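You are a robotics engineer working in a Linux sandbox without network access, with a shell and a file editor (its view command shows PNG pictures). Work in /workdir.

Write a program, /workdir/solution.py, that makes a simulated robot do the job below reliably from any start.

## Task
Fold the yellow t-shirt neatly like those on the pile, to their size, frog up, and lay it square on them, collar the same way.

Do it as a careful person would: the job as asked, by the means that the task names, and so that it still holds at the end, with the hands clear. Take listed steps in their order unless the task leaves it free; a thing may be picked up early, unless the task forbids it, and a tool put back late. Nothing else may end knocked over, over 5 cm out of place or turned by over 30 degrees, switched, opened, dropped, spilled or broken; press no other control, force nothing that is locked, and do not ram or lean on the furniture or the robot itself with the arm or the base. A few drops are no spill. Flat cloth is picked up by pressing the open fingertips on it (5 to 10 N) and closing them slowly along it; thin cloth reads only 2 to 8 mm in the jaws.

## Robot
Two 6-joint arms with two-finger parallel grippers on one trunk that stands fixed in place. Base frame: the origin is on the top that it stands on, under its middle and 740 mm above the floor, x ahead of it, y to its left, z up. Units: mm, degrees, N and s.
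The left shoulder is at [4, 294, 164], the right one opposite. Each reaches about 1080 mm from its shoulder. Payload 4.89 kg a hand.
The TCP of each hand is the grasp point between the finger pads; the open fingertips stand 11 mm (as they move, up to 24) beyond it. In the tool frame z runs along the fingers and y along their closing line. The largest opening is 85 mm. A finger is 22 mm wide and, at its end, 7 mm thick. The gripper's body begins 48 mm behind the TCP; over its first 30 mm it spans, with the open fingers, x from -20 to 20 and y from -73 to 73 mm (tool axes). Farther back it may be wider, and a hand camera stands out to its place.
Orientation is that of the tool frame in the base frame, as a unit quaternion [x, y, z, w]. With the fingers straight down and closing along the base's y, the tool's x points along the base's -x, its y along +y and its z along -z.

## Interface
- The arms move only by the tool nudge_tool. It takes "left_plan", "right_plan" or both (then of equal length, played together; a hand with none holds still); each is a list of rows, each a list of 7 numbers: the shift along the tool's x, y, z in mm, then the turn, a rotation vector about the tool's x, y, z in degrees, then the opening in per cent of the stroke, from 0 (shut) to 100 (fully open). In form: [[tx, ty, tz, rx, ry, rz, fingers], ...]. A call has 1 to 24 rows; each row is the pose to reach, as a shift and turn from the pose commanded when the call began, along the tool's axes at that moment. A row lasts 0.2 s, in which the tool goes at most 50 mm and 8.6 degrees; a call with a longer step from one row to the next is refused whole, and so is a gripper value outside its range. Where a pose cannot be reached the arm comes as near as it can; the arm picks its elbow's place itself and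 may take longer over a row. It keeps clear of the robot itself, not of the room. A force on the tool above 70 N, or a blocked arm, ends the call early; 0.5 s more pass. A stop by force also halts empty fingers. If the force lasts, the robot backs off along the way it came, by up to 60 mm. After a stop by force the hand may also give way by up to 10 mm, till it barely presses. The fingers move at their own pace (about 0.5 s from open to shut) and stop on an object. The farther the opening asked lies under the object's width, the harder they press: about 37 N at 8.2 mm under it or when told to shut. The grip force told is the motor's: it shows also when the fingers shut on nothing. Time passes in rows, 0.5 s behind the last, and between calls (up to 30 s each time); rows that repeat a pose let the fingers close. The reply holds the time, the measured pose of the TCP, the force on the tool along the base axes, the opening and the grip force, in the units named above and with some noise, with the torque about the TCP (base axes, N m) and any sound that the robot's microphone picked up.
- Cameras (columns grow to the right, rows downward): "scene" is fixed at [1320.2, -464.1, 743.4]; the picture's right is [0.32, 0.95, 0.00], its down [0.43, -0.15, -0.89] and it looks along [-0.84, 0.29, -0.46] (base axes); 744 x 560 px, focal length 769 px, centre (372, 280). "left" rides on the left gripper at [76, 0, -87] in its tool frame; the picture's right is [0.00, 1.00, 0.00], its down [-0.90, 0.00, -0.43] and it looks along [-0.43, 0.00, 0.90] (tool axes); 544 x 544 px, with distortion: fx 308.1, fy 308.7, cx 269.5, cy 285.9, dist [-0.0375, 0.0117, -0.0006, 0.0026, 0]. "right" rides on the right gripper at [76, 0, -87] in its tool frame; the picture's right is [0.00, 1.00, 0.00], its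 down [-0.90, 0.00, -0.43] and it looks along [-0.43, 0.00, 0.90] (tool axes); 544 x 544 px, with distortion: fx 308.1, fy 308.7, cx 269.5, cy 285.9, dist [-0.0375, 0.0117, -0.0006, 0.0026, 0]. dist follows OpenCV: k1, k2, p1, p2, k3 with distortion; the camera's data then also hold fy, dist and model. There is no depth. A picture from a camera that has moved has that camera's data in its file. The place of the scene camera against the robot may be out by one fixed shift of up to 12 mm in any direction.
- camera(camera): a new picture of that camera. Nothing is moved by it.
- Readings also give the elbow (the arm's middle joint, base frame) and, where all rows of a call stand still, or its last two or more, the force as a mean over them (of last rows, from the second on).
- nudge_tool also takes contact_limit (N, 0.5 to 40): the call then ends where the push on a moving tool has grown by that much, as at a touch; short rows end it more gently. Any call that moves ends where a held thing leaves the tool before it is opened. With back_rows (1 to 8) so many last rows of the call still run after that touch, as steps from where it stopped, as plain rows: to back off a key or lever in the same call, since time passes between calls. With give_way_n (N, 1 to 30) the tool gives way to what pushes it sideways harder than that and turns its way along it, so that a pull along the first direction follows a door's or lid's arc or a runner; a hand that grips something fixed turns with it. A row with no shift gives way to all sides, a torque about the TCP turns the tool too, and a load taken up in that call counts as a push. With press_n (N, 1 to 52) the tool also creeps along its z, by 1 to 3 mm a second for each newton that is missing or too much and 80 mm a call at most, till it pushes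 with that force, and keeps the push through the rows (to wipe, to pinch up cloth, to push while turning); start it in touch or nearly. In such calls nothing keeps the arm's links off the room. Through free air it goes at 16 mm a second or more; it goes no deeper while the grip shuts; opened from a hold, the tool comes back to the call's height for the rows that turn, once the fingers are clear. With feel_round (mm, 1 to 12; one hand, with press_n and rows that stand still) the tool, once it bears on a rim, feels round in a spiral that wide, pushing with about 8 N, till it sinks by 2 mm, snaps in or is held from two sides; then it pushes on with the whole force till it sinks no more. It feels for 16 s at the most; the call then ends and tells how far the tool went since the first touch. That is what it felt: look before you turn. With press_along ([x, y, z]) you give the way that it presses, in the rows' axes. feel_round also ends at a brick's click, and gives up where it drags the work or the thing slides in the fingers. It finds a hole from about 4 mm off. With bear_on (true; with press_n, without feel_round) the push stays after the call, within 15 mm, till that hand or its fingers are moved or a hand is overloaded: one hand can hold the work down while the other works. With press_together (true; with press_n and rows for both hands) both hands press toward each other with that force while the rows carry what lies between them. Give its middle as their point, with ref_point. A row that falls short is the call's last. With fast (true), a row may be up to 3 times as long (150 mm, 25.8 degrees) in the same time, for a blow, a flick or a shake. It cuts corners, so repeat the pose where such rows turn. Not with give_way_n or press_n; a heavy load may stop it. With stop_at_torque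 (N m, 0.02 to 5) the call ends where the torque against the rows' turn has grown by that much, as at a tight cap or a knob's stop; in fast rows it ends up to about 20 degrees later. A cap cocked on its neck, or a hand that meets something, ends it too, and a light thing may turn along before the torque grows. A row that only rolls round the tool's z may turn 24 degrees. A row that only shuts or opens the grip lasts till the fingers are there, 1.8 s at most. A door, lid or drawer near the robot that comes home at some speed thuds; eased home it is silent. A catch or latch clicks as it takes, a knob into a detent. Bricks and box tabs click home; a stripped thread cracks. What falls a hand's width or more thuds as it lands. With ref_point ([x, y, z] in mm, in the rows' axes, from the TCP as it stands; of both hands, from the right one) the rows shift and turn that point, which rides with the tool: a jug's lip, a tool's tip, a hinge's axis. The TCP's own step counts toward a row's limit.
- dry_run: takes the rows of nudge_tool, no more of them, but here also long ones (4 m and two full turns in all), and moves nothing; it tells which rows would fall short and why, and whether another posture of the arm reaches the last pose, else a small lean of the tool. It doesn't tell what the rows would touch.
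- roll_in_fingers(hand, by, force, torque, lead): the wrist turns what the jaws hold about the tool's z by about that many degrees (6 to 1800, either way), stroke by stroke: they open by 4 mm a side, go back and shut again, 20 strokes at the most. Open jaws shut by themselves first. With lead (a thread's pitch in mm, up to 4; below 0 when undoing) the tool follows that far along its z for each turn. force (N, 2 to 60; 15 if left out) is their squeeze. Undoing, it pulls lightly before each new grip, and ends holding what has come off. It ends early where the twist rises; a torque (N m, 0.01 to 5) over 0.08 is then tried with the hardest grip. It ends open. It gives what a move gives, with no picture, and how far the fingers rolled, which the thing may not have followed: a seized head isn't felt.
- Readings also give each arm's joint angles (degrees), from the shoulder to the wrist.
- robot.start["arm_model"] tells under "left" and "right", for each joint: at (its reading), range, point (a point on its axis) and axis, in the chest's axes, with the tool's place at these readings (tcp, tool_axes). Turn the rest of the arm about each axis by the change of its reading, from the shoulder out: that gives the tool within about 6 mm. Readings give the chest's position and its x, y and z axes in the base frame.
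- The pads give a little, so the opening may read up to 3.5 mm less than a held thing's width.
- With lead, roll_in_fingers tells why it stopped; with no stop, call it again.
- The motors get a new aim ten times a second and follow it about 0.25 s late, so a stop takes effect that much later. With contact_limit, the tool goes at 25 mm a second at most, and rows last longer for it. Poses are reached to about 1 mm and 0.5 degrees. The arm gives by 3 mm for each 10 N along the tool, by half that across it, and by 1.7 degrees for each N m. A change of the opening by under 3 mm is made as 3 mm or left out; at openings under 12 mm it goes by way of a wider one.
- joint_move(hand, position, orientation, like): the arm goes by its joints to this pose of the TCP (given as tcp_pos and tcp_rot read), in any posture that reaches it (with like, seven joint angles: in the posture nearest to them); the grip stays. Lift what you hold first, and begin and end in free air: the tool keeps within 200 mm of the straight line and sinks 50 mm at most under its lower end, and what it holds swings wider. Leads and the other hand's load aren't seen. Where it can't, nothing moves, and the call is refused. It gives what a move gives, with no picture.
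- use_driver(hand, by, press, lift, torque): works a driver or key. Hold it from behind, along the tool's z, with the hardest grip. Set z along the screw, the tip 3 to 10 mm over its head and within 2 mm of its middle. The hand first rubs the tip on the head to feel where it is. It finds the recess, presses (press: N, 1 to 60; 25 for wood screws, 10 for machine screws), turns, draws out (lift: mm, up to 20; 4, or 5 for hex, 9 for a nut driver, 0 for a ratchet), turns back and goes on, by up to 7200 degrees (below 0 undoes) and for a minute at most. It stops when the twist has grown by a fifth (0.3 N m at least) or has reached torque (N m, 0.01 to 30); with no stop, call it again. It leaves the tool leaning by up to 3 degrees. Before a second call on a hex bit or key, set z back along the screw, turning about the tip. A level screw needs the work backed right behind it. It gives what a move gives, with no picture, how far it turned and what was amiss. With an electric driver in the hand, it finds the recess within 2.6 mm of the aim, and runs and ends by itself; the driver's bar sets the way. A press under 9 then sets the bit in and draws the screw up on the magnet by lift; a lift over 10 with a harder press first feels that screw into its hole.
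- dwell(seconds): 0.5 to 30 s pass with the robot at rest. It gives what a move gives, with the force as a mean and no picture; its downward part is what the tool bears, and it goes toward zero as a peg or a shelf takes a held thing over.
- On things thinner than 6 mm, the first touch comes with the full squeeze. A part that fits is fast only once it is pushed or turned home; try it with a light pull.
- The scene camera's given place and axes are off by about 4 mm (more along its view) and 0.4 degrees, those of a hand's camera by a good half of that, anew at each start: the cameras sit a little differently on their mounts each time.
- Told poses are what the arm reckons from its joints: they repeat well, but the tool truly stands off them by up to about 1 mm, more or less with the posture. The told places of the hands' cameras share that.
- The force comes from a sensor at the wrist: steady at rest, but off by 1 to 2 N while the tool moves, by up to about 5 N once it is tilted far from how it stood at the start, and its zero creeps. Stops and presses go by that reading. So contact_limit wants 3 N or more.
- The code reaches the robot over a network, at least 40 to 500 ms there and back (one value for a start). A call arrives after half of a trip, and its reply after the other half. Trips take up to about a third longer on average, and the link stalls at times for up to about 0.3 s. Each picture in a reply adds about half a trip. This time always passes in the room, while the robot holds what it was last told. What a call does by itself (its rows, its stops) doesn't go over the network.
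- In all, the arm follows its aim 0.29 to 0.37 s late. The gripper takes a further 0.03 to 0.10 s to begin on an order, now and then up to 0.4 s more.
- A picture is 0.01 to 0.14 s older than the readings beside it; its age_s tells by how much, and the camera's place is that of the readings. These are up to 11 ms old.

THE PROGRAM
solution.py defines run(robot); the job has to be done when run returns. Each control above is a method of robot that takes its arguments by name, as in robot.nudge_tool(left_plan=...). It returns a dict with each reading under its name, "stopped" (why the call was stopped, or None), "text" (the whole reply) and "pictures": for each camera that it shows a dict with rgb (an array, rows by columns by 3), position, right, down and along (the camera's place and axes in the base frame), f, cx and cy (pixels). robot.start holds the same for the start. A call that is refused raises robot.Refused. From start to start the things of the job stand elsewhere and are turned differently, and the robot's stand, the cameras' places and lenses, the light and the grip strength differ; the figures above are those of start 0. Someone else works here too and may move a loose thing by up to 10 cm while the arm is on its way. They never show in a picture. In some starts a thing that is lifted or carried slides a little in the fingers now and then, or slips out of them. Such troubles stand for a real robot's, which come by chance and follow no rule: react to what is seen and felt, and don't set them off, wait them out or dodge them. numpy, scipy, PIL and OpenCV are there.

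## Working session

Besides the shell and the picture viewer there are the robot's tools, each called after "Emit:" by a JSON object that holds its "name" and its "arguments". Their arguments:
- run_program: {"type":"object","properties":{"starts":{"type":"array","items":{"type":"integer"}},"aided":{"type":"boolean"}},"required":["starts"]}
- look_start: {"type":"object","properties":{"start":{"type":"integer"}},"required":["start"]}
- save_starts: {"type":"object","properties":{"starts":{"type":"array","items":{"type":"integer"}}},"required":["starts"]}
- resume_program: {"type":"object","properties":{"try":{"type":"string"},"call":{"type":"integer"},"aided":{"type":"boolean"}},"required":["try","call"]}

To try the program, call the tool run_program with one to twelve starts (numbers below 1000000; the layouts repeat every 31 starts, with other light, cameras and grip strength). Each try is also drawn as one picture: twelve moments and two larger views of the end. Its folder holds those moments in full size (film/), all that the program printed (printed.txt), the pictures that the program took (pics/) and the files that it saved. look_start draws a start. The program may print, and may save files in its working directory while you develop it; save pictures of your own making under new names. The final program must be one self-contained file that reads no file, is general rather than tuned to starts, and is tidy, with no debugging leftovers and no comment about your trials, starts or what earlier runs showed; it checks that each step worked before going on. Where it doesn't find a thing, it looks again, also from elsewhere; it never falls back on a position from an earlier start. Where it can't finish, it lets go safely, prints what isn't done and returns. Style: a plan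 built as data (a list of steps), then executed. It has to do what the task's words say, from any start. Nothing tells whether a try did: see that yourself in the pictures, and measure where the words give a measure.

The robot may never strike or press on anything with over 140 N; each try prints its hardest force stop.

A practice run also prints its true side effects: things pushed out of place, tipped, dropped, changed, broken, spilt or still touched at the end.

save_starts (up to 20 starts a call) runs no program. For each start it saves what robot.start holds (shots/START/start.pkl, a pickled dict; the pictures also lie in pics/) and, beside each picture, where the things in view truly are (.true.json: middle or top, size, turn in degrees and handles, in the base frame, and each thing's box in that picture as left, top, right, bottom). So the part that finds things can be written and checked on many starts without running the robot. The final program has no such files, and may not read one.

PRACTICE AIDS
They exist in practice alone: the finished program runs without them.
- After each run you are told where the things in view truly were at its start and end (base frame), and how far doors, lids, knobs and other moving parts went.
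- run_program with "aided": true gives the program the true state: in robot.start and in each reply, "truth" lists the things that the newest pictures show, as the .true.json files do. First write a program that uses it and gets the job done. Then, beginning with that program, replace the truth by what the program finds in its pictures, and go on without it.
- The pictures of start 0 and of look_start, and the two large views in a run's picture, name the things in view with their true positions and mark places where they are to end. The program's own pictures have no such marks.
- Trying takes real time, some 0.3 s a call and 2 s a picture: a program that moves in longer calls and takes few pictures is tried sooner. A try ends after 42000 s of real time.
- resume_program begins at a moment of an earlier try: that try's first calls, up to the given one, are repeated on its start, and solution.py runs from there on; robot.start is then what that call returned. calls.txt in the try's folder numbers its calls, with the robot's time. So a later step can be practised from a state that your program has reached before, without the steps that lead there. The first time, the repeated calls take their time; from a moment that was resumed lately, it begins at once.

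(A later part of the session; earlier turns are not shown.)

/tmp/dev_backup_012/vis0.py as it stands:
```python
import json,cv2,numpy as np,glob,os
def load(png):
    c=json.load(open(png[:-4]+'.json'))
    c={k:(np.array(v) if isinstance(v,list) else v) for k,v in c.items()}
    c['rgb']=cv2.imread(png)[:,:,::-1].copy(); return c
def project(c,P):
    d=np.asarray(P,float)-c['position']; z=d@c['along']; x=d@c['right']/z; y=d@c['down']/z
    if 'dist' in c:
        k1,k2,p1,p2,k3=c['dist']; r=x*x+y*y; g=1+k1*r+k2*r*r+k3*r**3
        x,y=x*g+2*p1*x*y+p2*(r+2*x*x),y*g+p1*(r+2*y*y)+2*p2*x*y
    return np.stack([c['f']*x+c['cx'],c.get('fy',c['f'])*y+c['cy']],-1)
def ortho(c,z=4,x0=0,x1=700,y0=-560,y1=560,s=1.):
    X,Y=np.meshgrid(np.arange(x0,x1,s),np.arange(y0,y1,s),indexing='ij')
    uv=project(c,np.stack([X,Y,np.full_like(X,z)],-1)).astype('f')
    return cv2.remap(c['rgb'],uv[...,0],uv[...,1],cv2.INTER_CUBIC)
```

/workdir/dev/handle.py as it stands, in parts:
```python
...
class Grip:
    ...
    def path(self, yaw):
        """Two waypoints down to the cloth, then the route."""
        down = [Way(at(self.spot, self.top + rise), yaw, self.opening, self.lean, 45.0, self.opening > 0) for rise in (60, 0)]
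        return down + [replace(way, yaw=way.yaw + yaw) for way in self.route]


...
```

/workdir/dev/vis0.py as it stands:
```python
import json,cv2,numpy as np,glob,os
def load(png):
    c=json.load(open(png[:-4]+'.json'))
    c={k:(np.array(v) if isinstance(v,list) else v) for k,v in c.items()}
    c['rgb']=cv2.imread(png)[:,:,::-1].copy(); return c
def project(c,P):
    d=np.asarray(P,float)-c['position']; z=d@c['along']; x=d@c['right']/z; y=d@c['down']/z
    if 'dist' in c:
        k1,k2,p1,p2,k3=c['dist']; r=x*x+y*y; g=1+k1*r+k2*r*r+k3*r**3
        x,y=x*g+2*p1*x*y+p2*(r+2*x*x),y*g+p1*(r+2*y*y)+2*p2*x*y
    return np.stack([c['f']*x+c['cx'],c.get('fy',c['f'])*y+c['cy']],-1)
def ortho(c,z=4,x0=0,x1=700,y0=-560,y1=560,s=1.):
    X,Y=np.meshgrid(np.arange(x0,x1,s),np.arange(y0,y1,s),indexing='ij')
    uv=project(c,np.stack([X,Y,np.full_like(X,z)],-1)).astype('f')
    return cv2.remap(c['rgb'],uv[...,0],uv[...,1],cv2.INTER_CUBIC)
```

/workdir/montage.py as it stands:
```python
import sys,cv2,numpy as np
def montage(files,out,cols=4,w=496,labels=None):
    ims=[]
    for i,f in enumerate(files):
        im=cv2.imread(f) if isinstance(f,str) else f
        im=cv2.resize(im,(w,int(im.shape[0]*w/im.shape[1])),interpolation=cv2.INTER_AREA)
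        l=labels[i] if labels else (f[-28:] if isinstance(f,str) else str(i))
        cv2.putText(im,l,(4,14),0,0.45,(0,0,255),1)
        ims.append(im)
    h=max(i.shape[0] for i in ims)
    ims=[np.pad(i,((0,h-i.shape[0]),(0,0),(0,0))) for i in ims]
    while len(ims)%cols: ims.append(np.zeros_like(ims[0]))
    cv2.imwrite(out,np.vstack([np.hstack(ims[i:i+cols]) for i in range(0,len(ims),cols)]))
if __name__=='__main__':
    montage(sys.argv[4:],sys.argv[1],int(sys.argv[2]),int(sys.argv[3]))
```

```bash
cd /workdir && cat dev/seq.py dev/show.py dev/zoom.py dev/t.py dev/fake.py dev/rx.py dev/smoke.py; cat runs/013_start31/log.txt | cut -c1-260
```

```text
# seq.py cols runs[:from[:to]]... : ortho views of the shirt camera at every look, with the move that followed
import sys,re; sys.path.insert(0,'/workdir/dev')
from ld import *
import numpy as np, cv2
def looks(d):
    out=[]
    for g in sorted(glob.glob(d+'/pics/*.png')):
        if 'scene' in g or '/000_' in g: continue
        c=json.load(open(g[:-4]+'.json'))
        if c['position'][2]>580: out.append(g)
    return out
def marks(d):
    m={}; n=0
    for l in open(d+'/log.txt'):
        r=re.match(r'#(\d+) pic',l)
        if r: n=int(r[1]); m[n]=dict(t='',g=[])
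        elif not n: continue
        elif l.startswith('MOVE'): m[n]['t']+=' '+l[5:].strip()
        elif l.startswith('STEP') and 'spread' not in l: m[n]['t']+=' '+l[5:].strip().replace('fold ','').replace('in the ','')[:14]
        elif l.startswith('face up True'): m[n]['t']+=' FLIP'
        elif l.startswith('setback'): m[n]['t']+=' !'
        elif l.startswith('take'): m[n]['g']+=[(float(a),float(b),float(c)) for a,b,c in re.findall(r'array\(\[ *(-?[\d.]+) *, *(-?[\d.]+) *\]\), (-?\d+)',l)]
    ks=sorted(m); P=allpics(d); out={}
    for i,(k,g) in enumerate(zip(ks,P)): out[g]=m[k]
    L=looks(d); last=None
    for g in P:
        if g in L: last=g
        elif last and g in out: out[last]=dict(t=out[last]['t']+out[g]['t'],g=out[last]['g']+out[g]['g'])
    return out
def allpics(d): return [g for g in sorted(glob.glob(d+'/pics/*.png')) if '/000_' not in g]
if __name__=='__main__':
    cols=int(sys.argv[1]); ims=[];lab=[]
    for d in sys.argv[2:]:
        d,*r=d.split(':'); L=looks(d); M=marks(d)
        if r: L=L[int(r[0]):int(r[1]) if len(r)>1 else None]
        for g in L:
            c=load(g); y0=-460 if c['position'][1]<0 else -300
            im=ortho(c,x0=70,x1=690,y0=y0,y1=y0+760,s=2)[:,:,::-1].copy(); k=M.get(g,dict(t='',g=[]))
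            for x,y,yaw in k['g']:
                h=19.5*np.array([-np.sin(np.radians(yaw)),np.cos(np.radians(yaw))]); P=lambda q:(int((q[1]-y0)/2),int((q[0]-70)/2))
                cv2.line(im,P([x,y]-h),P([x,y]+h),(255,0,0),2)
            ims.append(im); lab.append(d.split('start')[1]+'/'+os.path.basename(g)[:3]+k['t'])
        while len(ims)%cols: ims.append(np.zeros_like(ims[0])); lab.append('')
    montage(ims,'/workdir/view/a.png',cols,min(380,1960//cols),lab)
# show.py run [x y half] : every look (shirt camera) zoomed, plus final views and scene crops
import sys; sys.path.insert(0,'/workdir/dev')
from ld import *
import numpy as np, cv2
S=src('core.py','vision.py')
d=sys.argv[1]; L=[g for g in sorted(glob.glob(d+'/pics/*.png'))]; skip=int(sys.argv[2]) if len(sys.argv)>2 else 0
hand=[g for g in L if 'scene' not in g]; top=[];lab=[]
looks=[g for g in hand[:-2] if load(g)['position'][2]>580][skip:]
px,py=(map(float,sys.argv[3:5]) if len(sys.argv)>4 else (416,206))
for g in looks:
    c=load(g); v=S.TopView(c,4.); m=[m for m in S.pieces(v.cloth,8000) if np.linalg.norm(S.GRID[m].mean(0)-[px,py])>120]
    if not m: continue
    p=S.GRID[m[0]]; x,y=(p.max(0)+p.min(0))/2; h=np.ptp(p,axis=0).max()/2+25
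    top.append(ortho(c,x0=x-h,x1=x+h,y0=y-h,y1=y+h,s=h/240)[:,:,::-1].copy()); lab.append(os.path.basename(g))
for g in hand[-2:]:
    top.append(ortho(load(g),x0=px-170,x1=px+170,y0=py-170,y1=py+170,s=170/240)[:,:,::-1].copy()); lab.append(os.path.basename(g))
for g in [g for g in L if 'scene' in g]:
    im=cv2.imread(g); hsv=cv2.cvtColor(im,cv2.COLOR_BGR2HSV); m=(hsv[...,0]>18)&(hsv[...,0]<35)&(hsv[...,1]>130); m[:170]=0
    r,c=np.nonzero(m); r,c=int(np.clip(np.median(r),190,370)),int(np.clip(np.median(c),190,554))
    top.append(im[r-190:r+190,c-190:c+190]); lab.append(os.path.basename(g))
montage(top,'/workdir/view/a.png',4,480,lab)
# zoom.py cols files... : ortho at 1 mm/px round the shirt
import sys; sys.path.insert(0,'/workdir/dev')
from ld import *
import numpy as np, cv2
cols=int(sys.argv[1]); ims=[];lab=[]
for g in sys.argv[2:]:
    g,*c=g.split(':'); x,y=map(float,c[:2]) if c else (420,0); h=float(c[2]) if len(c)>2 else 300
    ims.append(ortho(load(g),x0=x-h,x1=x+h,y0=y-h,y1=y+h,s=h/300)[:,:,::-1].copy()); lab.append(g[5:].replace('pics/',''))
montage(ims,'/workdir/view/a.png',cols,min(600,1900//cols),lab)
import sys; sys.path.insert(0,'/workdir/dev')
from fake import *
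from why import why
np.set_printoptions(precision=0,suppress=True,linewidth=250)
S=src("core.py","vision.py","handle.py","job.py")
out=[]; V_='-v' in sys.argv; args=[a for a in sys.argv[1:] if a.isdigit()]
S.note=lambda *a: out.append(' '.join(map(str,a)))
def play(self,plan,**o):
    rows,room,c=plan
    if room<0: out.append('ROOM %.0f %s %s'%(room,o,{h:r[-1,:4] for h,r in rows.items()})+(why(S,rows,self.elbow_room) if V_ else ''))
    self.send(rows,**o)
S.Arms.play=play
oa=S.assign
def assign(*a):
    r=oa(*a); out.append('r%.0f'%r[0])
    if r[0]<0 and V_:
        out.append(why(S,S.choose_leans(S.refine(r[2])[0],a[3])[0],a[3]))
    return r
S.assign=assign
class V: pass
for n,(p,sh,edge) in layouts().items():
    if p is None or (args and str(n) not in args): continue
    out.clear(); f=Fake(n); j=S.Job(f); t0=time.time(); j.variant=n; j.view=V(); j.view.water=j.view.frog=0; j.shows=lambda c: False
    j.arms.move({h:[S.eye_over((400,240*S.SIDE[h]),560)] for h in S.HANDS})
    j.pile=S.Box(np.array(p[:2],float),p[2],214,182); j.side=np.sign(p[1]); j.edge=edge; j.arms.elbow_room[j.near]+=70
    def park(name): j.arms.travel({h:[w] for h,w in j.parking().items()}); out.append('| '+name)
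    pf=j.place_for; last=[]
    def place(*a):
        r=pf(*a); last[:]=r[0],S.heading(r[1]); return r
    j.place_for=place
    full=lambda b: S.paint(S.shirt_points(b,np.r_[S.SHIRT,S.SHIRT[::-1]*[1,-1]]))
    def T(f,*a):
        try: f(*a)
        except S.Setback as e: out.append('SETBACK '+str(e))
    park('one'); j.shirt=S.paint(np.array(sh['corners'])[:,:2]); rim=S.outline(j.shirt)
    T(j.lay_by_one,S.Grip(*S.tip_grip(j.shirt,rim[np.linalg.norm(rim-sh['own_corners'][3][:2],axis=1).argmin()])))
    park('ends'); b=S.Box(last[0],last[1],0,0); j.shirt=S.paint(b.point(np.array([-195,-100,215,-100]),np.array([0,80,0,-80])))
    T(j.lay_by_ends,S.farthest_pair(j.shirt)); park('hem')
    def at_end(rows=None):
        a,b=[j.arms.pose[h].tip[:2] for h in S.HANDS]; return (a+b)/2, S.across(S.unit(a-b))
    b=S.Box(last[0],last[1],330,302)
    for k in range(3):
        up=(k==0 and (n%2==1)!=('-u' in sys.argv))
        j.shirt=full(b); j.shows=lambda c,u=up,k=k: (u if c==1 else (not u and k==0)); j.view.water=1
        T(j.lay_by_hem,[b.point(-b.length/2,151),b.point(-b.length/2,-151)]); m,t=at_end()
        t=t*np.sign(t@(np.array([400,-j.side*80])-m)); b=S.Box(m+t*210,S.heading(t),428,302); park('hem')
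        if abs(S.wrap(b.angle-j.folding_heading()))<45: break
    out.append('SIDES %s %.0f'%(b.middle,b.angle))
    j.body=b; j.shirt=full(b); T(j.fold_side,1); park(''); T(j.fold_side,-1); park('half')
    j.shirt=S.paint(S.Box(b.middle,b.angle,420,180).corners()); T(j.fold_half); park('pile')
    j.shirt=S.paint(S.Box(b.point(92.),b.angle,240,180).corners())
    T(j.lay_on_pile); park('smooth'); T(j.smooth); park('off'); j.shirt=None; T(j.spread); park('')
    print(n,np.array(p),edge,'t=%.0f'%(f.o['t']),' '.join(o for o in out if not o.startswith(('span','strip','packet','take','face','place','hem sides','MOVE'))),flush=True)
import sys; sys.path.insert(0,'/workdir/dev')
from ld import *
import numpy as np, cv2
from scipy.spatial.transform import Rotation as Rot
class Refused(Exception): pass
class Fake:
    Refused=Refused
    def __init__(s,n):
        s.start=pickle.load(open(f'/workdir/shots/{n}/start.pkl','rb')); s.o=dict(s.start); s.o['t']=0.; s.o['stopped']=None; s.trace=[]
    def nudge_tool(s,**kw):
        o=dict(s.o)
        for h in ('left','right'):
            if h+'_plan' not in kw: continue
            P=np.array(kw[h+'_plan']); assert 1<=len(P)<=24
            Q=np.r_[np.zeros((1,6)),P[:,:6]]
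            d=np.linalg.norm(np.diff(Q[:,:3],axis=0),axis=1); R=Rot.from_rotvec(Q[:,3:],degrees=True); a=np.degrees((R[:-1].inv()*R[1:]).magnitude())
            if d.max()>50 or a.max()>8.6: raise Refused(f'step {d.max():.1f} {a.max():.1f}')
            R0=Rot.from_quat(o[h+'_tcp_rot'])
            o[h+'_tcp_pos']=list(np.array(o[h+'_tcp_pos'])+R0.apply(P[-1,:3])); o[h+'_tcp_rot']=list((R0*R[-1]).as_quat())
            o[h+'_gripper_width']=max(3.,P[-1,6]*.85); n=len(P)
        o['t']+=0.2*n+0.7; s.o=o; return o
    def camera(s,camera): return {'pictures':{camera:None}}
def layouts():
    L={}
    known={0:(307,285,214),1:(163,-189,1),21:(286,-324,-31),22:(323,-313,-31),24:(254,-268,8),6:(284,313,202)}
    for n in range(31):
        T=[t for g in glob.glob(f'/workdir/shots/{n}/pics/*.true.json') for t in json.load(open(g))['things']]
        p=[t for t in T if t['name'].startswith('folded')]; sh=[t for t in T if t['name']=='yellow t-shirt']
        p=(*p[0]['centre'][:2],p[0]['yaw']+90) if p else known.get(n)
        B=n in (1,2,12,15,16,17,21,22,24,29,30)
        edge=700 if B or n in(27,28) else 550 if n==26 else 600 if n in(5,7,20) else 645
        L[n]=(p,sh[0] if sh else None,edge)
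    return L
if __name__=='__main__':
    for n,(p,s,e) in layouts().items(): print(n,p,s and s['centre'],e)
def attempt(job,f,*a):
    try: f(*a); ok=True
    except Setback as e:
        note('setback',e); job.let_go(); ok=False
    job.look(); job.arms.picture('scene'); return ok
def finish(job,f,*a):
    try: f(*a)
    except Setback as e: note('setback',e); job.let_go()
    job.arms.travel({h:[w] for h,w in job.parking().items()})
    for c in (job.far,job.near,'scene'): job.arms.picture(c)
def job27(robot):
    note('wall',time.time())
    job=Job(Logged(robot)); job.pile=Box(np.array([416.3,206.1]),165.,209.,181.,42.); job.edge=689.; job.side=1.
    job.body=Box(np.array([420.8,-109.4]),-9.45,430.,312.)
    job.look(); return job
def inspect(job,tag):
    note('INSPECT',tag)
    p=job.pile; a=across(direction(p.angle)); a=a*np.sign(a[1]*job.side)
    w=Way(at(p.point(40.)-a*150,100),wrap(heading(a)),85.,-a*42,slack=9)
    park=job.parking()
    job.arms.travel({job.near:[w],job.far:[park[job.far]]})
    for c in (job.far,job.near): job.arms.picture(c)
def touch(job,along,aside,z,stroke,opening=0.):
    p=job.pile; t=direction(p.angle)
    yaw=wrap(p.angle-90)
    paths={}
    for sign in (1,-1):
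        s=p.point(along,sign*aside); hand=HANDS[int(s[1]<p.point(along)[1])]
        y=wrap(p.angle-90,180); y=y if abs(wrap(y+90*SIDE[hand]))<90 else wrap(y+180)
        paths[hand]=[Way(at(s,130),y,opening),Way(at(s,p.height+z),y,opening,speed=15),Way(at(s+t*stroke,p.height+z),y,opening,speed=10),Way(at(s+t*stroke,130),y,opening,speed=25)]
    job.arms.travel({h:w[:1] for h,w in paths.items()})
    job.arms.move({h:w[1:3] for h,w in paths.items()})
    job.arms.move({h:w[3:] for h,w in paths.items()})
import sys; sys.path.insert(0,'/workdir/dev')
from fake import *
np.set_printoptions(precision=1,suppress=True,linewidth=250)
S=src("core.py","vision.py","handle.py","job.py","plan.py")
S.note=print
def P(run,n): return glob.glob(f'/workdir/runs/{run}_start27/pics/{n:03d}_*.png')[0]
seq=[P('008',n) for n in (2,3,6,7,16,17,31,32,42,44)]+[P('011',n) for n in (51,52,59,60,68,69,78,79,90,91,90,91)]
f=Fake(27)
def camera(camera):
    g=seq.pop(0); print('PIC',camera,g); assert camera in g
    return {'pictures':{camera:load(g)}}
f.camera=camera
S.run(f)
wall 1798450708.158874
variant 1
STEP find the pile
#1 t=2.0 (+2.0) real=5 rows=6  
      left tip [450.9 239.9 437.9] yaw -0 lean [11.9  0.2] F [0.2, -0.3, -0.3] w 85.1 gf 0.0
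      right tip [ 450.9 -240.   437.8] yaw -0 lean [11.8  0.3] F [-1.8, 1.0, 1.0] w 85.1 gf 0.1
#2 pic left {"centre": [414.0, -74.0, 26.0], "corners": [[291.0, -18.0, 8.0], [416.0, -189.0, 8.0], [531.0, -73.0, 5.0], [450.0, 20.0, 31.0]], "top_z": 73.0, "own_corners": [[395.0, -73.0, 1.0], [445.0, -117.0, 1.0], [477.0, -145.0, 5.0], [329.0, -24.0, 1.0]],
#3 pic right {"centre": [414.0, -74.0, 26.0], "corners": [[291.0, -18.0, 8.0], [416.0, -189.0, 8.0], [531.0, -73.0, 5.0], [450.0, 20.0, 31.0]], "top_z": 73.0, "own_corners": [[395.0, -73.0, 1.0], [445.0, -117.0, 1.0], [477.0, -145.0, 5.0], [329.0, -24.0, 1.0]]
pile Box(middle=array([303.5, 284.4]), angle=-144.68603871946158, length=214.0, width=182.0) edge 643.0
#4 t=4.1 (+2.1) real=5 rows=4  
      left tip [375.3 284.  397.7] yaw 0 lean [12.   0.1] F [0.5, 0.1, 0.1] w 85.1 gf 0.0
      right tip [ 491.9 -150.1  543.5] yaw 0 lean [11.8  0.1] F [-1.8, 0.7, 0.3] w 85.1 gf 0.0
#5 pic left {"centre": [414.0, -74.0, 26.0], "corners": [[291.0, -18.0, 8.0], [416.0, -189.0, 8.0], [531.0, -73.0, 5.0], [450.0, 20.0, 31.0]], "top_z": 73.0, "own_corners": [[395.0, -73.0, 1.0], [445.0, -117.0, 1.0], [477.0, -145.0, 5.0], [329.0, -24.0, 1.0]],
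#6 pic right {"centre": [414.0, -74.0, 26.0], "corners": [[291.0, -18.0, 8.0], [416.0, -189.0, 8.0], [531.0, -73.0, 5.0], [450.0, 20.0, 31.0]], "top_z": 73.0, "own_corners": [[395.0, -73.0, 1.0], [445.0, -117.0, 1.0], [477.0, -145.0, 5.0], [329.0, -24.0, 1.0]]
STEP spread the shirt face down
body None off inf hem None ends (array([ 490., -190.]), array([286., -14.])) area 35672.0
MOVE one
place [420. -80.] -95.0
take 1 room 8 {'right': (array([300.5, -25.4]), -1)}
#7 t=8.6 (+4.5) real=29 rows=14  
      left tip [399.6 420.7 269.9] yaw 0 lean [-8.9 -9.2] F [-0.2, 0.0, 0.0] w 85.1 gf 0.1
      right tip [300.2 -25.5   9.3] yaw -1 lean [ 0.3 -0. ] F [0.0, 0.4, 0.4] w 32.0 gf 0.1
#8 t=15.0 (+6.4) real=341 rows=4 {'press_n': 7.0} 
      right tip [300.9 -25.1   3. ] yaw -1 lean [-0.3  0.1] F [-0.4, 0.0, 8.1] w 4.0 gf 10.4
#9 t=19.6 (+4.6) real=244 rows=18  
      left tip [400.1 419.7 269.5] yaw 0 lean [-8.9 -9.1] F [-0.4, -0.1, -0.2] w 85.1 gf 0.0
      right tip [437.  124.3 439.3] yaw 44 lean [ 0.2 -0.2] F [-0.6, -0.3, -0.5] w 4.0 gf 9.8
#10 t=24.2 (+4.6) real=200 rows=18  
      left tip [400.1 419.9 269.4] yaw 0 lean [-8.9 -9.1] F [-0.5, -0.2, -0.2] w 85.1 gf 0.0
      right tip [ 402.3 -289.5   80.8] yaw 44 lean [0.1 0. ] F [-1.4, -0.4, 0.2] w 26.1 gf 0.0
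#11 t=27.2 (+3.0) real=9 rows=11  
      left tip [373.4 285.9 397.8] yaw -0 lean [11.9  0.1] F [0.2, 0.4, -0.2] w 85.1 gf 0.0
      right tip [ 490.6 -150.   542.3] yaw 0 lean [11.8  0.2] F [-1.5, 0.7, 0.0] w 85.1 gf 0.0
#12 pic left {"centre": [466.0, -43.0, 13.0], "corners": [[399.0, -272.0, 14.0], [404.0, -278.0, 12.0], [552.0, 133.0, 2.0], [454.0, 117.0, 17.0]], "top_z": 48.0, "own_corners": [[393.0, -2.0, 2.0], [529.0, 156.0, 3.0], [500.0, 112.0, 1.0], [409.0, -244.0, 1.0
#13 pic right {"centre": [466.0, -43.0, 13.0], "corners": [[399.0, -272.0, 14.0], [404.0, -278.0, 12.0], [552.0, 133.0, 2.0], [454.0, 117.0, 17.0]], "top_z": 48.0, "own_corners": [[393.0, -2.0, 2.0], [529.0, 156.0, 3.0], [500.0, 112.0, 1.0], [409.0, -244.0, 1.
STEP spread the shirt face down
body None off inf hem None ends (array([ 398., -280.]), array([520., 160.])) area 54920.0
MOVE ends
place [430. -30.] 0.0
take 1 room 18 {'right': (array([ 403.7, -252.6]), 78), 'left': (array([515.8, 142.5]), 76)}
< truncated lines 249-255 >
... 
      left tip [221.1 175.  363.3] yaw 92 lean [-0.  18.2] F [-0.6, -1.1, -0.1] w 2.0 gf 44.4
      right tip [ 218.4 -235.   360. ] yaw 94 lean [-0.2  0.2] F [-0.4, 0.4, -0.5] w 4.3 gf 43.4
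#17 t=39.6 (+1.3) real=77 rows=3 {'contact_limit': 3.5} 
      left tip [220.8 185.1 364. ] yaw 92 lean [ 0.  18.1] F [-0.6, -1.1, -1.1] w 2.0 gf 43.5
      right tip [ 218.7 -245.3  360.1] yaw 94 lean [-0.2  0.2] F [-1.1, 0.5, -0.1] w 4.3 gf 44.4
span 409.77927034191663 gained 16.510135443908553
#18 t=44.1 (+4.5) real=226 rows=17  
      left tip [605.9 183.6  79. ] yaw 92 lean [ 0.  -0.2] F [-0.2, -0.1, -0.4] w 26.1 gf 0.0
      right tip [ 604.2 -243.4   79.9] yaw 94 lean [-0.1  0.2] F [-1.0, 0.0, 0.0] w 26.4 gf 0.1
#19 t=47.6 (+3.5) real=18 rows=13  
      left tip [373.5 285.3 398.6] yaw -0 lean [11.9  0.3] F [0.1, -0.1, -0.3] w 85.1 gf 0.0
      right tip [ 491.1 -150.   543.8] yaw -0 lean [11.6  0.1] F [-2.4, -0.1, 0.9] w 84.8 gf 0.1
#20 pic left {"centre": [488.0, -47.0, 7.0], "corners": [[290.0, 74.0, 8.0], [332.0, -151.0, 2.0], [606.0, -258.0, 15.0], [607.0, 202.0, 11.0]], "top_z": 36.0, "own_corners": [[407.0, -11.0, 19.0], [603.0, 201.0, 2.0], [287.0, 64.0, 9.0], [580.0, -232.0, 8.0]]
#21 pic right {"centre": [488.0, -47.0, 7.0], "corners": [[290.0, 74.0, 8.0], [332.0, -151.0, 2.0], [606.0, -258.0, 15.0], [607.0, 202.0, 11.0]], "top_z": 36.0, "own_corners": [[407.0, -11.0, 19.0], [603.0, 201.0, 2.0], [287.0, 64.0, 9.0], [580.0, -232.0, 8.0]
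STEP spread the shirt face down
body None off inf hem None ends (array([ 586., -260.]), array([602., 204.])) area 94376.0
MOVE deepest
place [430. -30.] 0.0
take 1 room 10 {'left': (array([296.5,  56.7]), -34), 'right': (array([ 588.6, -241.6]), 40)}
#22 t=53.2 (+5.6) real=38 rows=13  
      left tip [296.1  56.4   7.1] yaw -34 lean [ 0.1 -0. ] F [0.3, -0.3, 0.2] w 32.0 gf 0.1
      right tip [ 588.9 -242.     7.2] yaw 40 lean [-0.1 -0. ] F [-0.2, -0.1, 3.9] w 32.0 gf 1.0
#23 t=59.5 (+6.3) real=409 rows=4 {'press_n': 7.0} 
      left tip [296.9  56.4   2.2] yaw -34 lean [0.  0.1] F [1.1, -0.6, 5.8] w 3.3 gf 8.5
      right tip [ 589.4 -241.3    7.4] yaw 40 lean [-0.1 -0.3] F [-2.3, 0.0, 6.9] w 6.3 gf 16.4
#24 t=63.9 (+4.4) real=287 rows=14  
      left tip [220.7 174.4 362. ] yaw -79 lean [18.1  8.8] F [0.1, -0.8, -0.3] w 3.3 gf 8.0
      right tip [ 218.1 -234.5  359.2] yaw -4 lean [ 0.2 -0.1] F [-0.6, 0.8, 0.1] w 5.0 gf 43.8
#25 t=65.3 (+1.4) real=86 rows=3 {'contact_limit': 3.5} 
      left tip [221.  184.6 363.6] yaw -79 lean [18.   8.9] F [0.0, -1.5, -0.5] w 3.3 gf 8.2
      right tip [ 219.6 -244.3  359.9] yaw -4 lean [0.1 0.1] F [-1.3, 1.0, -0.8] w 5.0 gf 43.7
span 407.95661755657625 gained 16.852967064908
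#26 t=69.8 (+4.5) real=279 rows=17  
      left tip [605.5 183.1  79.7] yaw -79 lean [-0.1  0.1] F [0.4, 0.0, -0.3] w 26.4 gf 0.0
      right tip [ 603.5 -243.    80.5] yaw -4 lean [0.1 0.2] F [-0.9, -0.3, 0.1] w 25.7 gf 0.0
#27 t=72.8 (+3.0) real=31 rows=11  
      left tip [374.1 284.8 398.1] yaw -0 lean [11.9  0.1] F [0.1, -0.3, -0.3] w 85.1 gf 0.1
      right tip [ 491.3 -150.5  543. ] yaw 0 lean [11.7  0.1] F [-1.6, 0.4, -0.1] w 85.1 gf 0.0
#28 pic left {"centre": [507.0, -68.0, 7.0], "corners": [[289.0, 48.0, 10.0], [358.0, -262.0, 11.0], [615.0, -258.0, 22.0], [591.0, 194.0, 2.0]], "top_z": 44.0, "own_corners": [[359.0, -256.0, 2.0], [289.0, 48.0, 10.0], [586.0, 191.0, 12.0], [574.0, -248.0, 2.
#29 pic right {"centre": [507.0, -68.0, 7.0], "corners": [[289.0, 48.0, 10.0], [358.0, -262.0, 11.0], [615.0, -258.0, 22.0], [591.0, 194.0, 2.0]], "top_z": 44.0, "own_corners": [[359.0, -256.0, 2.0], [289.0, 48.0, 10.0], [586.0, 191.0, 12.0], [574.0, -248.0, 2
STEP spread the shirt face down
body Box(middle=array([463.6, -82.3]), angle=np.float64(9.659872948238332), length=np.float64(313.14672716387884), width=np.float64(322.7218041832666)) off 15 hem (array([282.,  44.]), array([ 354., -266.])) ends (array([ 354., -266.]), array([582., 196.])) ar
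MOVE hem
face up False
place [400. -20.] 0.0
place [380. -60.] 85.0
place [380. -30.] -85.0
take 1 room 9 {'left': (array([303.4,  29.3]), -34), 'right': (array([ 361.9, -247.5]), 61)}
#30 t=78.6 (+5.8) real=37 rows=13  
      left tip [302.8  29.4   7.7] yaw -34 lean [0.  0.1] F [-0.1, 0.3, 0.2] w 31.7 gf 0.0
      right tip [ 362.1 -247.1    6.7] yaw 61 lean [0.3 0. ] F [-0.1, 0.0, 0.2] w 32.0 gf 0.0
#31 t=85.0 (+6.4) real=377 rows=4 {'press_n': 7.0} 
      left tip [303.5  28.9   2.1] yaw -34 lean [-0.3  0.3] F [1.0, -0.9, 7.5] w 1.7 gf 43.1
      right tip [ 362.8 -247.     2. ] yaw 61 lean [-0.3 -0.2] F [-1.3, 0.0, 6.5] w 4.0 gf 6.6
#32 t=89.6 (+4.6) real=242 rows=18  
      left tip [622.6 116.7 404.1] yaw -48 lean [0.2 0.1] F [0.3, -0.5, -0.7] w 1.7 gf 43.8
      right tip [ 616.3 -155.6  404.3] yaw 48 lean [ 0.  -0.1] F [-0.5, 0.4, -0.7] w 4.0 gf 6.4
#33 t=94.0 (+4.4) real=192 rows=17  
      left tip [192.4 115.8  84.1] yaw -47 lean [-0.2 -9.1] F [-0.1, -0.1, -0.8] w 25.7 gf 0.0
      right tip [ 187.4 -156.7   79.8] yaw 48 lean [-0.   0.1] F [-0.8, 0.0, -0.3] w 26.1 gf 0.1
#34 t=97.5 (+3.5) real=12 rows=13  
      left tip [373.4 285.8 397.3] yaw -0 lean [11.8 -0. ] F [-0.3, -0.2, -0.3] w 84.8 gf 0.1
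      right tip [ 491.4 -149.6  543.7] yaw -0 lean [12.1 -0. ] F [-0.8, 0.0, -0.3] w 85.1 gf 0.0
#35 pic left {"centre": [436.0, -22.0, 4.0], "corners": [[206.0, 135.0, 7.0], [207.0, -166.0, 2.0], [535.0, -265.0, 6.0], [559.0, 191.0, 15.0]], "top_z": 29.0, "own_corners": [[210.0, -156.0, 2.0], [206.0, 135.0, 7.0], [542.0, 166.0, 1.0], [540.0, -252.0, 15.0
#36 pic right {"centre": [436.0, -22.0, 4.0], "corners": [[206.0, 135.0, 7.0], [207.0, -166.0, 2.0], [535.0, -265.0, 6.0], [559.0, 191.0, 15.0]], "top_z": 29.0, "own_corners": [[210.0, -156.0, 2.0], [206.0, 135.0, 7.0], [542.0, 166.0, 1.0], [540.0, -252.0, 15.
flat? Box(middle=array([422.4, -18.7]), angle=np.float64(0.5146450800803478), length=np.float64(436.05333120667336), width=np.float64(319.2678489844791)) off 3.6 sleeves -248.32118368396044 213.62425064701262
STEP fold in the first side
take 1 room 17 {'left': (array([230.1, 111.1]), 1), 'right': (array([533.7, 169.9]), 1)}
#37 t=102.1 (+4.6) real=29 rows=15  
      left tip [229.4 111.3   9.2] yaw 0 lean [5.1 4.7] F [-0.5, -0.1, 0.0] w 32.3 gf 0.0
      right tip [533.4 169.3   6.8] yaw 0 lean [-0.  5.] F [-0.4, -0.9, 0.8] w 32.0 gf 0.2
#38 t=104.4 (+2.3) real=116 rows=4 {'press_n': 7.0} 
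      left tip [229.9 109.9   2.5] yaw 0 lean [4.8 5.2] F [0.1, 2.9, 12.2] w 2.0 gf 44.1
      right tip [534.4 169.2   3. ] yaw 0 lean [-0.1  4.9] F [-1.6, -1.9, 12.0] w 6.3 gf 15.5
#39 t=107.8 (+3.4) real=184 rows=13  
      left tip [231.  -11.4  92.2] yaw 1 lean [  0.1 -26.9] F [0.7, 0.3, -0.6] w 26.1 gf 0.0
      right tip [534.6 -42.3  88.3] yaw 0 lean [ -0.3 -27. ] F [-1.4, -0.6, -0.6] w 26.1 gf 0.1
#40 t=111.0 (+3.2) real=23 rows=11  
      left tip [372.5 285.1 397.5] yaw 0 lean [12.2  0.3] F [-0.2, -0.2, -0.4] w 84.8 gf 0.2
      right tip [ 491.2 -149.7  542.8] yaw -0 lean [11.7 -0.2] F [-1.8, -0.1, 0.0] w 85.1 gf 0.0
#41 pic left {"centre": [438.0, -44.0, 6.0], "corners": [[219.0, 76.0, 16.0], [215.0, -166.0, 2.0], [537.0, -256.0, 7.0], [629.0, 68.0, 4.0]], "top_z": 38.0, "own_corners": [[217.0, -156.0, 2.0], [211.0, 27.0, 12.0], [543.0, -16.0, 16.0], [542.0, -242.0, 16.0]
#42 pic right {"centre": [438.0, -44.0, 6.0], "corners": [[219.0, 76.0, 16.0], [215.0, -166.0, 2.0], [537.0, -256.0, 7.0], [629.0, 68.0, 4.0]], "top_z": 38.0, "own_corners": [[217.0, -156.0, 2.0], [211.0, 27.0, 12.0], [543.0, -16.0, 16.0], [542.0, -242.0, 16.0
profile 1 [ 8.  7.  5.  3.  3.  5.  2.  0.  0. -2. -2. -2. -1. -1. -1.  1.  1.  0. -2.  0.]
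STEP fold in the second side
take 1 room 15 {'left': (array([ 235.9, -145.8]), 1), 'right': (array([ 533.8, -231.2]), 1)}
#43 t=115.4 (+4.4) real=31 rows=14  
      left tip [ 236.1 -145.7    7.4] yaw 0 lean [ 0.  -5.2] F [-0.2, -0.3, 0.2] w 32.0 gf 0.0
      right tip [ 533.9 -231.3    6.6] yaw 0 lean [-0.1 -4.8] F [-0.6, -0.2, 0.6] w 32.3 gf 0.0
#44 t=117.2 (+1.8) real=102 rows=4 {'press_n': 7.0} 
      left tip [ 236.8 -146.2    1.8] yaw 0 lean [-0.2 -4.7] F [-1.3, -1.4, 12.8] w 5.0 gf 12.8
      right tip [ 535.1 -230.7    2.4] yaw 0 lean [-0.2 -4.7] F [0.3, -1.2, 9.0] w 3.3 gf 10.9
#45 t=121.2 (+4.0) real=226 rows=16  
      left tip [234.5 -33.5  88.7] yaw 1 lean [-0.1 27.3] F [-1.2, -0.7, -0.6] w 26.4 gf 0.1
      right tip [530.7  32.3  94.8] yaw 1 lean [ 0.1 27. ] F [-0.6, 0.9, 0.7] w 26.1 gf 0.0
#46 t=124.3 (+3.1) real=11 rows=11  
      left tip [373.  286.3 397.3] yaw 0 lean [11.9  0.2] F [0.1, -0.4, -0.7] w 85.1 gf 0.0
      right tip [ 490.5 -150.   543.1] yaw 0 lean [11.8  0.2] F [-1.7, 1.1, -0.6] w 85.1 gf 0.1
#47 pic left {"centre": [437.0, -21.0, 9.0], "corners": [[217.0, 70.0, 2.0], [217.0, -96.0, 6.0], [617.0, -109.0, 8.0], [629.0, 68.0, 5.0]], "top_z": 49.0, "own_corners": [[217.0, -79.0, 14.0], [210.0, 19.0, 13.0], [542.0, -17.0, 14.0], [535.0, 0.0, 40.0]], "l
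#48 pic right {"centre": [437.0, -21.0, 9.0], "corners": [[217.0, 70.0, 2.0], [217.0, -96.0, 6.0], [617.0, -109.0, 8.0], [629.0, 68.0, 5.0]], "top_z": 49.0, "own_corners": [[217.0, -79.0, 14.0], [210.0, 19.0, 13.0], [542.0, -17.0, 14.0], [535.0, 0.0, 40.0]], "
profile -1 [-5. -3. -5. -7. -3.  3.  6.  8.  8.  6.  4.  5.  3.  3.  5.  5.  7.  8.  8.  6.]
STEP fold the hem up to the shoulders
hem sides (np.float64(90.36888326053236), np.float64(-85.76773095920846))
take 1 room 14 {'left': (array([226.3,  51. ]), -89), 'right': (array([231.6, -87.1]), 91)}
#49 t=129.4 (+5.1) real=35 rows=16  
      left tip [225.5  51.2  10.4] yaw -89 lean [-4.9  0.1] F [-0.7, -0.1, -0.1] w 32.0 gf 0.1
      right tip [232.  -87.2  12.7] yaw 90 lean [ -5. -15.] F [-1.2, -1.3, 0.3] w 32.0 gf 0.1
#50 t=131.7 (+2.3) real=130 rows=4 {'press_n': 7.0} 
      left tip [227.4  50.2   3.1] yaw -89 lean [-5.2  0.3] F [-0.9, -0.6, 5.5] w 2.3 gf 44.2
      right tip [232.7 -85.5   5.5] yaw 90 lean [ -5.1 -14.9] F [-1.4, -1.1, 2.2] w 4.3 gf 7.2
#51 t=136.5 (+4.8) real=246 rows=19  
      left tip [607.4  55.   99. ] yaw -89 lean [27.2 -0. ] F [0.9, 0.0, -0.2] w 26.1 gf 0.0
      right tip [605.5 -83.9 101.7] yaw 90 lean [ 26.9 -17.9] F [-2.0, 1.0, 0.9] w 25.7 gf 0.2
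#52 t=139.9 (+3.4) real=11 rows=13  
      left tip [373.3 285.5 398. ] yaw -0 lean [11.8 -0. ] F [0.2, -0.7, 0.0] w 85.1 gf 0.0
      right tip [ 490.7 -149.5  542.9] yaw -0 lean [11.7 -0.1] F [-1.2, 0.5, 0.8] w 85.1 gf 0.1
#53 pic left {"centre": [504.0, -20.0, 14.0], "corners": [[404.0, 70.0, 5.0], [406.0, -108.0, 10.0], [609.0, -111.0, 8.0], [624.0, 64.0, 5.0]], "top_z": 48.0, "own_corners": [[574.0, -80.0, 29.0], [592.0, 26.0, 15.0], [536.0, -19.0, 13.0], [529.0, 1.0, 32.0]],
#54 pic right {"centre": [504.0, -20.0, 14.0], "corners": [[404.0, 70.0, 5.0], [406.0, -108.0, 10.0], [609.0, -111.0, 8.0], [624.0, 64.0, 5.0]], "top_z": 48.0, "own_corners": [[574.0, -80.0, 29.0], [592.0, 26.0, 15.0], [536.0, -19.0, 13.0], [529.0, 1.0, 32.0]]
halved -26.07400883592932 212.11399707680002 [ 8. 10. 11. 11.  9.  9.  9.  9.  8.  6.  2.  5.  5.  5.  5.  7.  7.  8.  8.  6.]
STEP turn the shirt over onto the pile
packet -26.07400883592932 212.11399707680002 1.50705293323211 168.6880059127293 46.0
take 1 room 7 {'left': (array([592.4,  50.4]), -89), 'right': (array([590.5, -81.6]), 91)}
#55 t=146.2 (+6.3) real=80 rows=15  
      left tip [592.3  50.8  11.2] yaw -89 lean [10.1  0.1] F [0.4, -0.4, 0.4] w 45.5 gf 0.1
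      right tip [591.3 -82.3  15.2] yaw 90 lean [ 10.  -19.8] F [-1.8, -0.2, 0.6] w 45.9 gf 0.1
#56 t=148.6 (+2.4) real=171 rows=4 {'press_n': 7.0} 
      left tip [591.2  49.2   5. ] yaw -89 lean [10.3  0.1] F [-1.5, -0.6, 17.9] w 8.2 gf 43.6
      right tip [590.7 -78.9   6.6] yaw 91 lean [  9.9 -20.2] F [-1.6, 0.1, 9.0] w 7.3 gf 19.5
#57 t=153.9 (+5.3) real=387 rows=19  
      left tip [400.3 247.6 251.8] yaw -71 lean [-0.1  0.1] F [0.1, -1.4, -0.5] w 7.6 gf 41.6
      right tip [439.5 121.2 256.6] yaw 109 lean [  0.  -17.8] F [-1.4, 0.6, -0.8] w 6.9 gf 18.1
#58 t=158.2 (+4.3) real=261 rows=18  
      left tip [280.4 350.  161.5] yaw -56 lean [ -3.6 -28.1] F [1.7, -0.5, 0.7] w 7.3 gf 40.5
      right tip [352.6 239.3 161.3] yaw 124 lean [ 14.1 -28. ] F [-3.2, 1.4, -1.3] w 6.9 gf 16.4
#59 t=162.6 (+4.4) real=280 rows=18  
      left tip [189.9 287.5 140.4] yaw -56 lean [ -8.8 -53.8] F [1.7, -0.1, -0.3] w 30.0 gf 0.1
      right tip [261.9 177.8 133.2] yaw 124 lean [ 17.9 -45. ] F [-2.5, -0.7, -0.6] w 30.0 gf 0.1
#60 t=167.3 (+4.7) real=18 rows=19  
      left tip [373.5 285.8 405.1] yaw -0 lean [12.1 -9. ] F [0.5, -0.1, -0.1] w 85.1 gf 0.0
      right tip [ 490.4 -149.8  550.2] yaw 0 lean [11.8 -9.1] F [-1.7, 0.3, -0.5] w 85.1 gf 0.0
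#61 pic left {"centre": [301.0, 287.0, 58.0], "corners": [[184.0, 298.0, 79.0], [284.0, 163.0, 60.0], [419.0, 258.0, 56.0], [330.0, 411.0, 50.0]], "top_z": 84.0, "own_corners": [[269.0, 197.0, 60.0], [223.0, 276.0, 62.0], [280.0, 285.0, 61.0], [264.0, 282.0, 5
#62 pic right {"centre": [301.0, 287.0, 58.0], "corners": [[184.0, 298.0, 79.0], [284.0, 163.0, 60.0], [419.0, 258.0, 56.0], [330.0, 411.0, 50.0]], "top_z": 84.0, "own_corners": [[269.0, 197.0, 60.0], [223.0, 276.0, 62.0], [280.0, 285.0, 61.0], [264.0, 282.0, 
on pile [-1.5 -0.6] 4.364812955606965 10.810067206647929
STEP smooth the shoulders
take 1 room 15 {'right': (array([290.3, 199.7]), 124), 'left': (array([218.1, 305.3]), -56)}
#63 t=173.0 (+5.7) real=39 rows=20  
      left tip [216.9 305.5  56.4] yaw -55 lean [ 9.1 -0.1] F [0.6, -0.4, 1.0] w 0.0 gf 35.3
      right tip [290.3 200.   60.2] yaw 124 lean [ 18.2 -18.1] F [-1.9, -0.1, 0.7] w 0.0 gf 35.7
#64 t=174.8 (+1.8) real=94 rows=7  
      left tip [185.5 282.4  61.5] yaw -55 lean [ 9.1 -0.2] F [-0.1, 0.3, -0.6] w 0.0 gf 35.9
      right tip [257.8 176.9  81.4] yaw 124 lean [ 18.1 -18. ] F [-1.7, 0.3, 0.4] w 0.0 gf 35.2
setback the left hand fell short
#65 t=176.2 (+1.4) real=64 rows=5  
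      left tip [185.6 282.4  61.6] yaw -55 lean [ 9.1 -0.2] F [-0.1, 0.0, -0.6] w 50.2 gf 0.0
      right tip [257.3 176.8  84. ] yaw 124 lean [ 18.1 -18. ] F [-1.6, 0.2, -0.1] w 49.5 gf 0.1
#66 t=180.5 (+4.3) real=58 rows=17  
      left tip [373.8 285.4 397. ] yaw -0 lean [12.2 -0. ] F [-0.3, -0.1, -0.1] w 84.8 gf 0.0
      right tip [ 491.  -149.9  543.2] yaw -0 lean [11.8 -0. ] F [-1.6, 0.6, 0.3] w 82.8 gf 0.0
#67 pic left {"centre": [295.0, 283.0, 57.0], "corners": [[171.0, 290.0, 50.0], [260.0, 156.0, 53.0], [416.0, 257.0, 48.0], [324.0, 407.0, 57.0]], "top_z": 80.0, "own_corners": [[257.0, 189.0, 52.0], [216.0, 270.0, 59.0], [274.0, 281.0, 61.0], [260.0, 279.0, 5
#68 pic right {"centre": [295.0, 283.0, 57.0], "corners": [[171.0, 290.0, 50.0], [260.0, 156.0, 53.0], [416.0, 257.0, 48.0], [324.0, 407.0, 57.0]], "top_z": 80.0, "own_corners": [[257.0, 189.0, 52.0], [216.0, 270.0, 59.0], [274.0, 281.0, 61.0], [260.0, 279.0, 
on pile [14.1 -0.7] 1.9864667520269848 20.24177830144599
wall 1798456903.1185374
```

```bash
cd /workdir && cat dev/ld.py dev/onpile.py; ls runs/013_start31/pics runs/013_start40/pics runs/013_start31/film; grep -h -A1 "pic " runs/013_start40/log.txt | tail -8 | cut -c1-600; for d in runs/013_*; do echo $d $(grep -h "^MOVE\|^face up" $d/log.txt | tr '\n' ' ' | sed 's/MOVE //g; s/face up True/(FLIP)/g; s/face up False//g'); done
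```

```text
import sys,glob,json,pickle,os,time; sys.path[:0]=['/workdir','/workdir/dev']
from vis0 import load, ortho
from montage import montage
def src(*names):
    g={}
    import types
    m=types.ModuleType('sol'); sys.modules['sol']=m
    exec(compile(''.join(open('/workdir/dev/'+n).read() for n in names),'sol','exec'),m.__dict__)
    return m
# onpile.py cols pic:x:y:angle:z ... : ortho in the pile's true frame with its nominal box
import sys; sys.path.insert(0,'/workdir/dev')
from ld import *
from vis0 import project
import numpy as np, cv2
S=src('core.py','vision.py')
def framed(g,x,y,ang,z,h=150,s=.5):
    c=load(g); b=S.Box(np.array([x,y]),ang,229,189)
    A,B=np.meshgrid(np.arange(h,-h,-s),np.arange(h,-h,-s),indexing='ij')
    uv=project(c,np.dstack([b.point(A,B),np.full_like(A,z)])).astype('f')
    im=cv2.remap(c['rgb'],uv[...,0],uv[...,1],cv2.INTER_CUBIC)[:,:,::-1].copy()
    for m,col in ((0,(255,0,0)),(25,(0,0,255)),(-25,(0,0,255))):
        cv2.rectangle(im,(int((h-94.5-m)/s),int((h-114.5-m)/s)),(int((h+94.5+m)/s),int((h+114.5+m)/s)),col,1)
    return im
if __name__=='__main__':
    ims=[];lab=[]
    for a in sys.argv[2:]:
        g,*r=a.split(':'); ims.append(framed(g,*map(float,r))); lab.append(g[5:].replace('pics/',''))
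    montage(ims,'view/a.png',int(sys.argv[1]),min(600,1950//int(sys.argv[1])),lab)
runs/013_start31/film:
00_0s.png
01_15s.png
02_33s.png
03_53s.png
04_65s.png
05_79s.png
06_94s.png
07_108s.png
08_124s.png
09_149s.png
10_167s.png
11_181s.png

runs/013_start31/pics:
000_left.json
000_left.png
000_right.json
000_right.png
000_scene.json
000_scene.png
002_left.json
002_left.png
003_right.json
003_right.png
005_left.json
005_left.png
006_right.json
006_right.png
015_left.json
015_left.png
016_right.json
016_right.png
026_left.json
026_left.png
027_right.json
027_right.png
038_left.json
038_left.png
039_right.json
039_right.png
048_left.json
048_left.png
049_right.json
049_right.png
056_left.json
056_left.png
057_right.json
057_right.png
064_left.json
064_left.png
065_right.json
065_right.png
072_left.json
072_left.png
073_right.json
073_right.png
083_left.json
083_left.png
084_right.json
084_right.png
090_left.json
090_left.png
091_right.json
091_right.png

runs/013_start40/pics:
000_left.json
000_left.png
000_right.json
000_right.png
000_scene.json
000_scene.png
002_left.json
002_left.png
003_right.json
003_right.png
005_left.json
005_left.png
007_right.json
007_right.png
015_left.json
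015_left.png
016_right.json
016_right.png
027_left.json
027_left.png
028_right.json
028_right.png
037_left.json
037_left.png
038_right.json
038_right.png
045_left.json
045_left.png
046_right.json
046_right.png
055_left.json
055_left.png
056_right.json
056_right.png
063_left.json
063_left.png
064_right.json
064_right.png
073_left.json
073_left.png
074_right.json
074_right.png
080_left.json
080_left.png
081_right.json
081_right.png
--
#54 pic left {"centre": [479.0, 191.0, 59.0], "corners": [[390.0, 109.0, 50.0], [559.0, 102.0, 56.0], [579.0, 274.0, 54.0], [385.0, 283.0, 51.0]], "top_z": 96.0, "own_corners": [[400.0, 120.0, 59.0], [397.0, 227.0, 60.0], [483.0, 222.0, 52.0], [463.0, 153.0, 54.0]], "lies_open": 0.24, "neck": [394.0, 195.0, 61.0]}
#55 pic right {"centre": [479.0, 191.0, 59.0], "corners": [[390.0, 109.0, 50.0], [559.0, 102.0, 56.0], [579.0, 274.0, 54.0], [385.0, 283.0, 51.0]], "top_z": 96.0, "own_corners": [[400.0, 120.0, 59.0], [397.0, 227.0, 60.0], [483.0, 222.0, 52.0], [463.0, 153.0, 54.0]], "lies_open": 0.24, "neck": [394.0, 195.0, 61.0]}
on pile [-18.6 -11.1] -4.6206893085526985 8.67959228541875
--
#59 pic left {"centre": [477.0, 191.0, 58.0], "corners": [[380.0, 116.0, 59.0], [560.0, 102.0, 55.0], [577.0, 273.0, 57.0], [385.0, 285.0, 47.0]], "top_z": 89.0, "own_corners": [[401.0, 121.0, 51.0], [394.0, 227.0, 55.0], [482.0, 223.0, 52.0], [463.0, 153.0, 53.0]], "lies_open": 0.25, "neck": [389.0, 193.0, 51.0]}
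#60 pic right {"centre": [477.0, 191.0, 58.0], "corners": [[380.0, 116.0, 59.0], [560.0, 102.0, 55.0], [577.0, 273.0, 57.0], [385.0, 285.0, 47.0]], "top_z": 89.0, "own_corners": [[401.0, 121.0, 51.0], [394.0, 227.0, 55.0], [482.0, 223.0, 52.0], [463.0, 153.0, 53.0]], "lies_open": 0.25, "neck": [389.0, 193.0, 51.0]}
on pile [-11.8  -7.1] -1.6682096426069393 9.818300847609322
runs/013_start31 one ends deepest hem
runs/013_start32 one ends hem (FLIP) hem hem ends deepest one ends
runs/013_start33 one ends hem (FLIP) hem hem ends deepest hem (FLIP) hem
runs/013_start34 one ends hem (FLIP) hem (FLIP)
runs/013_start38 one ends deepest one ends hem (FLIP) hem hem
runs/013_start40 one ends hem
runs/013_start44 one ends hem (FLIP) hem (FLIP)
runs/013_start48 one ends deepest hem (FLIP) hem
runs/013_start51 one ends deepest hem (FLIP) hem (FLIP) hem
runs/013_start53 one ends hem (FLIP) hem hem
runs/013_start57 one ends hem
runs/013_start61 one ends hem (FLIP) hem hem ends deepest hem (FLIP) hem
```

View /workdir/runs/013_start31/film.png

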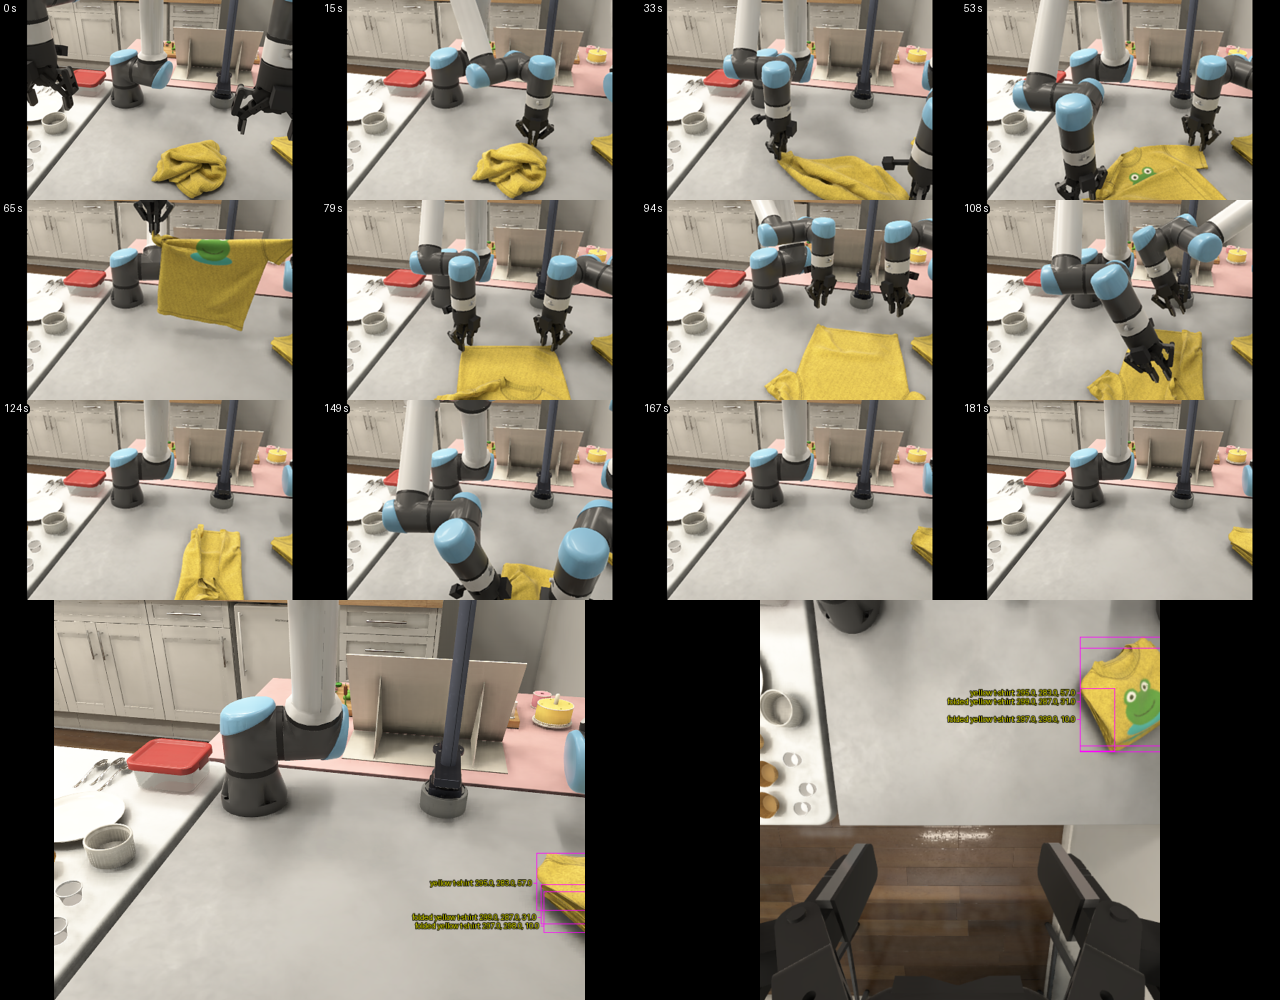

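```bash
cd /workdir && python3 - <<'E'
import sys; sys.path.insert(0,'dev')
from ld import *
import cv2
ims=[];lab=[]
for g in ['runs/013_start31/pics/005_left.png','runs/013_start31/pics/083_left.png','runs/013_start31/pics/090_left.png','runs/013_start40/pics/005_left.png','runs/013_start40/pics/073_left.png','runs/013_start40/pics/080_left.png']:
    im=cv2.imread(g); ims.append(cv2.resize(im[50:330,130:410],None,fx=2.2,fy=2.2,interpolation=cv2.INTER_CUBIC)); lab.append(g[5:])
montage(ims,'view/a.png',3,616,lab)
E
```

```text
(no output)
```

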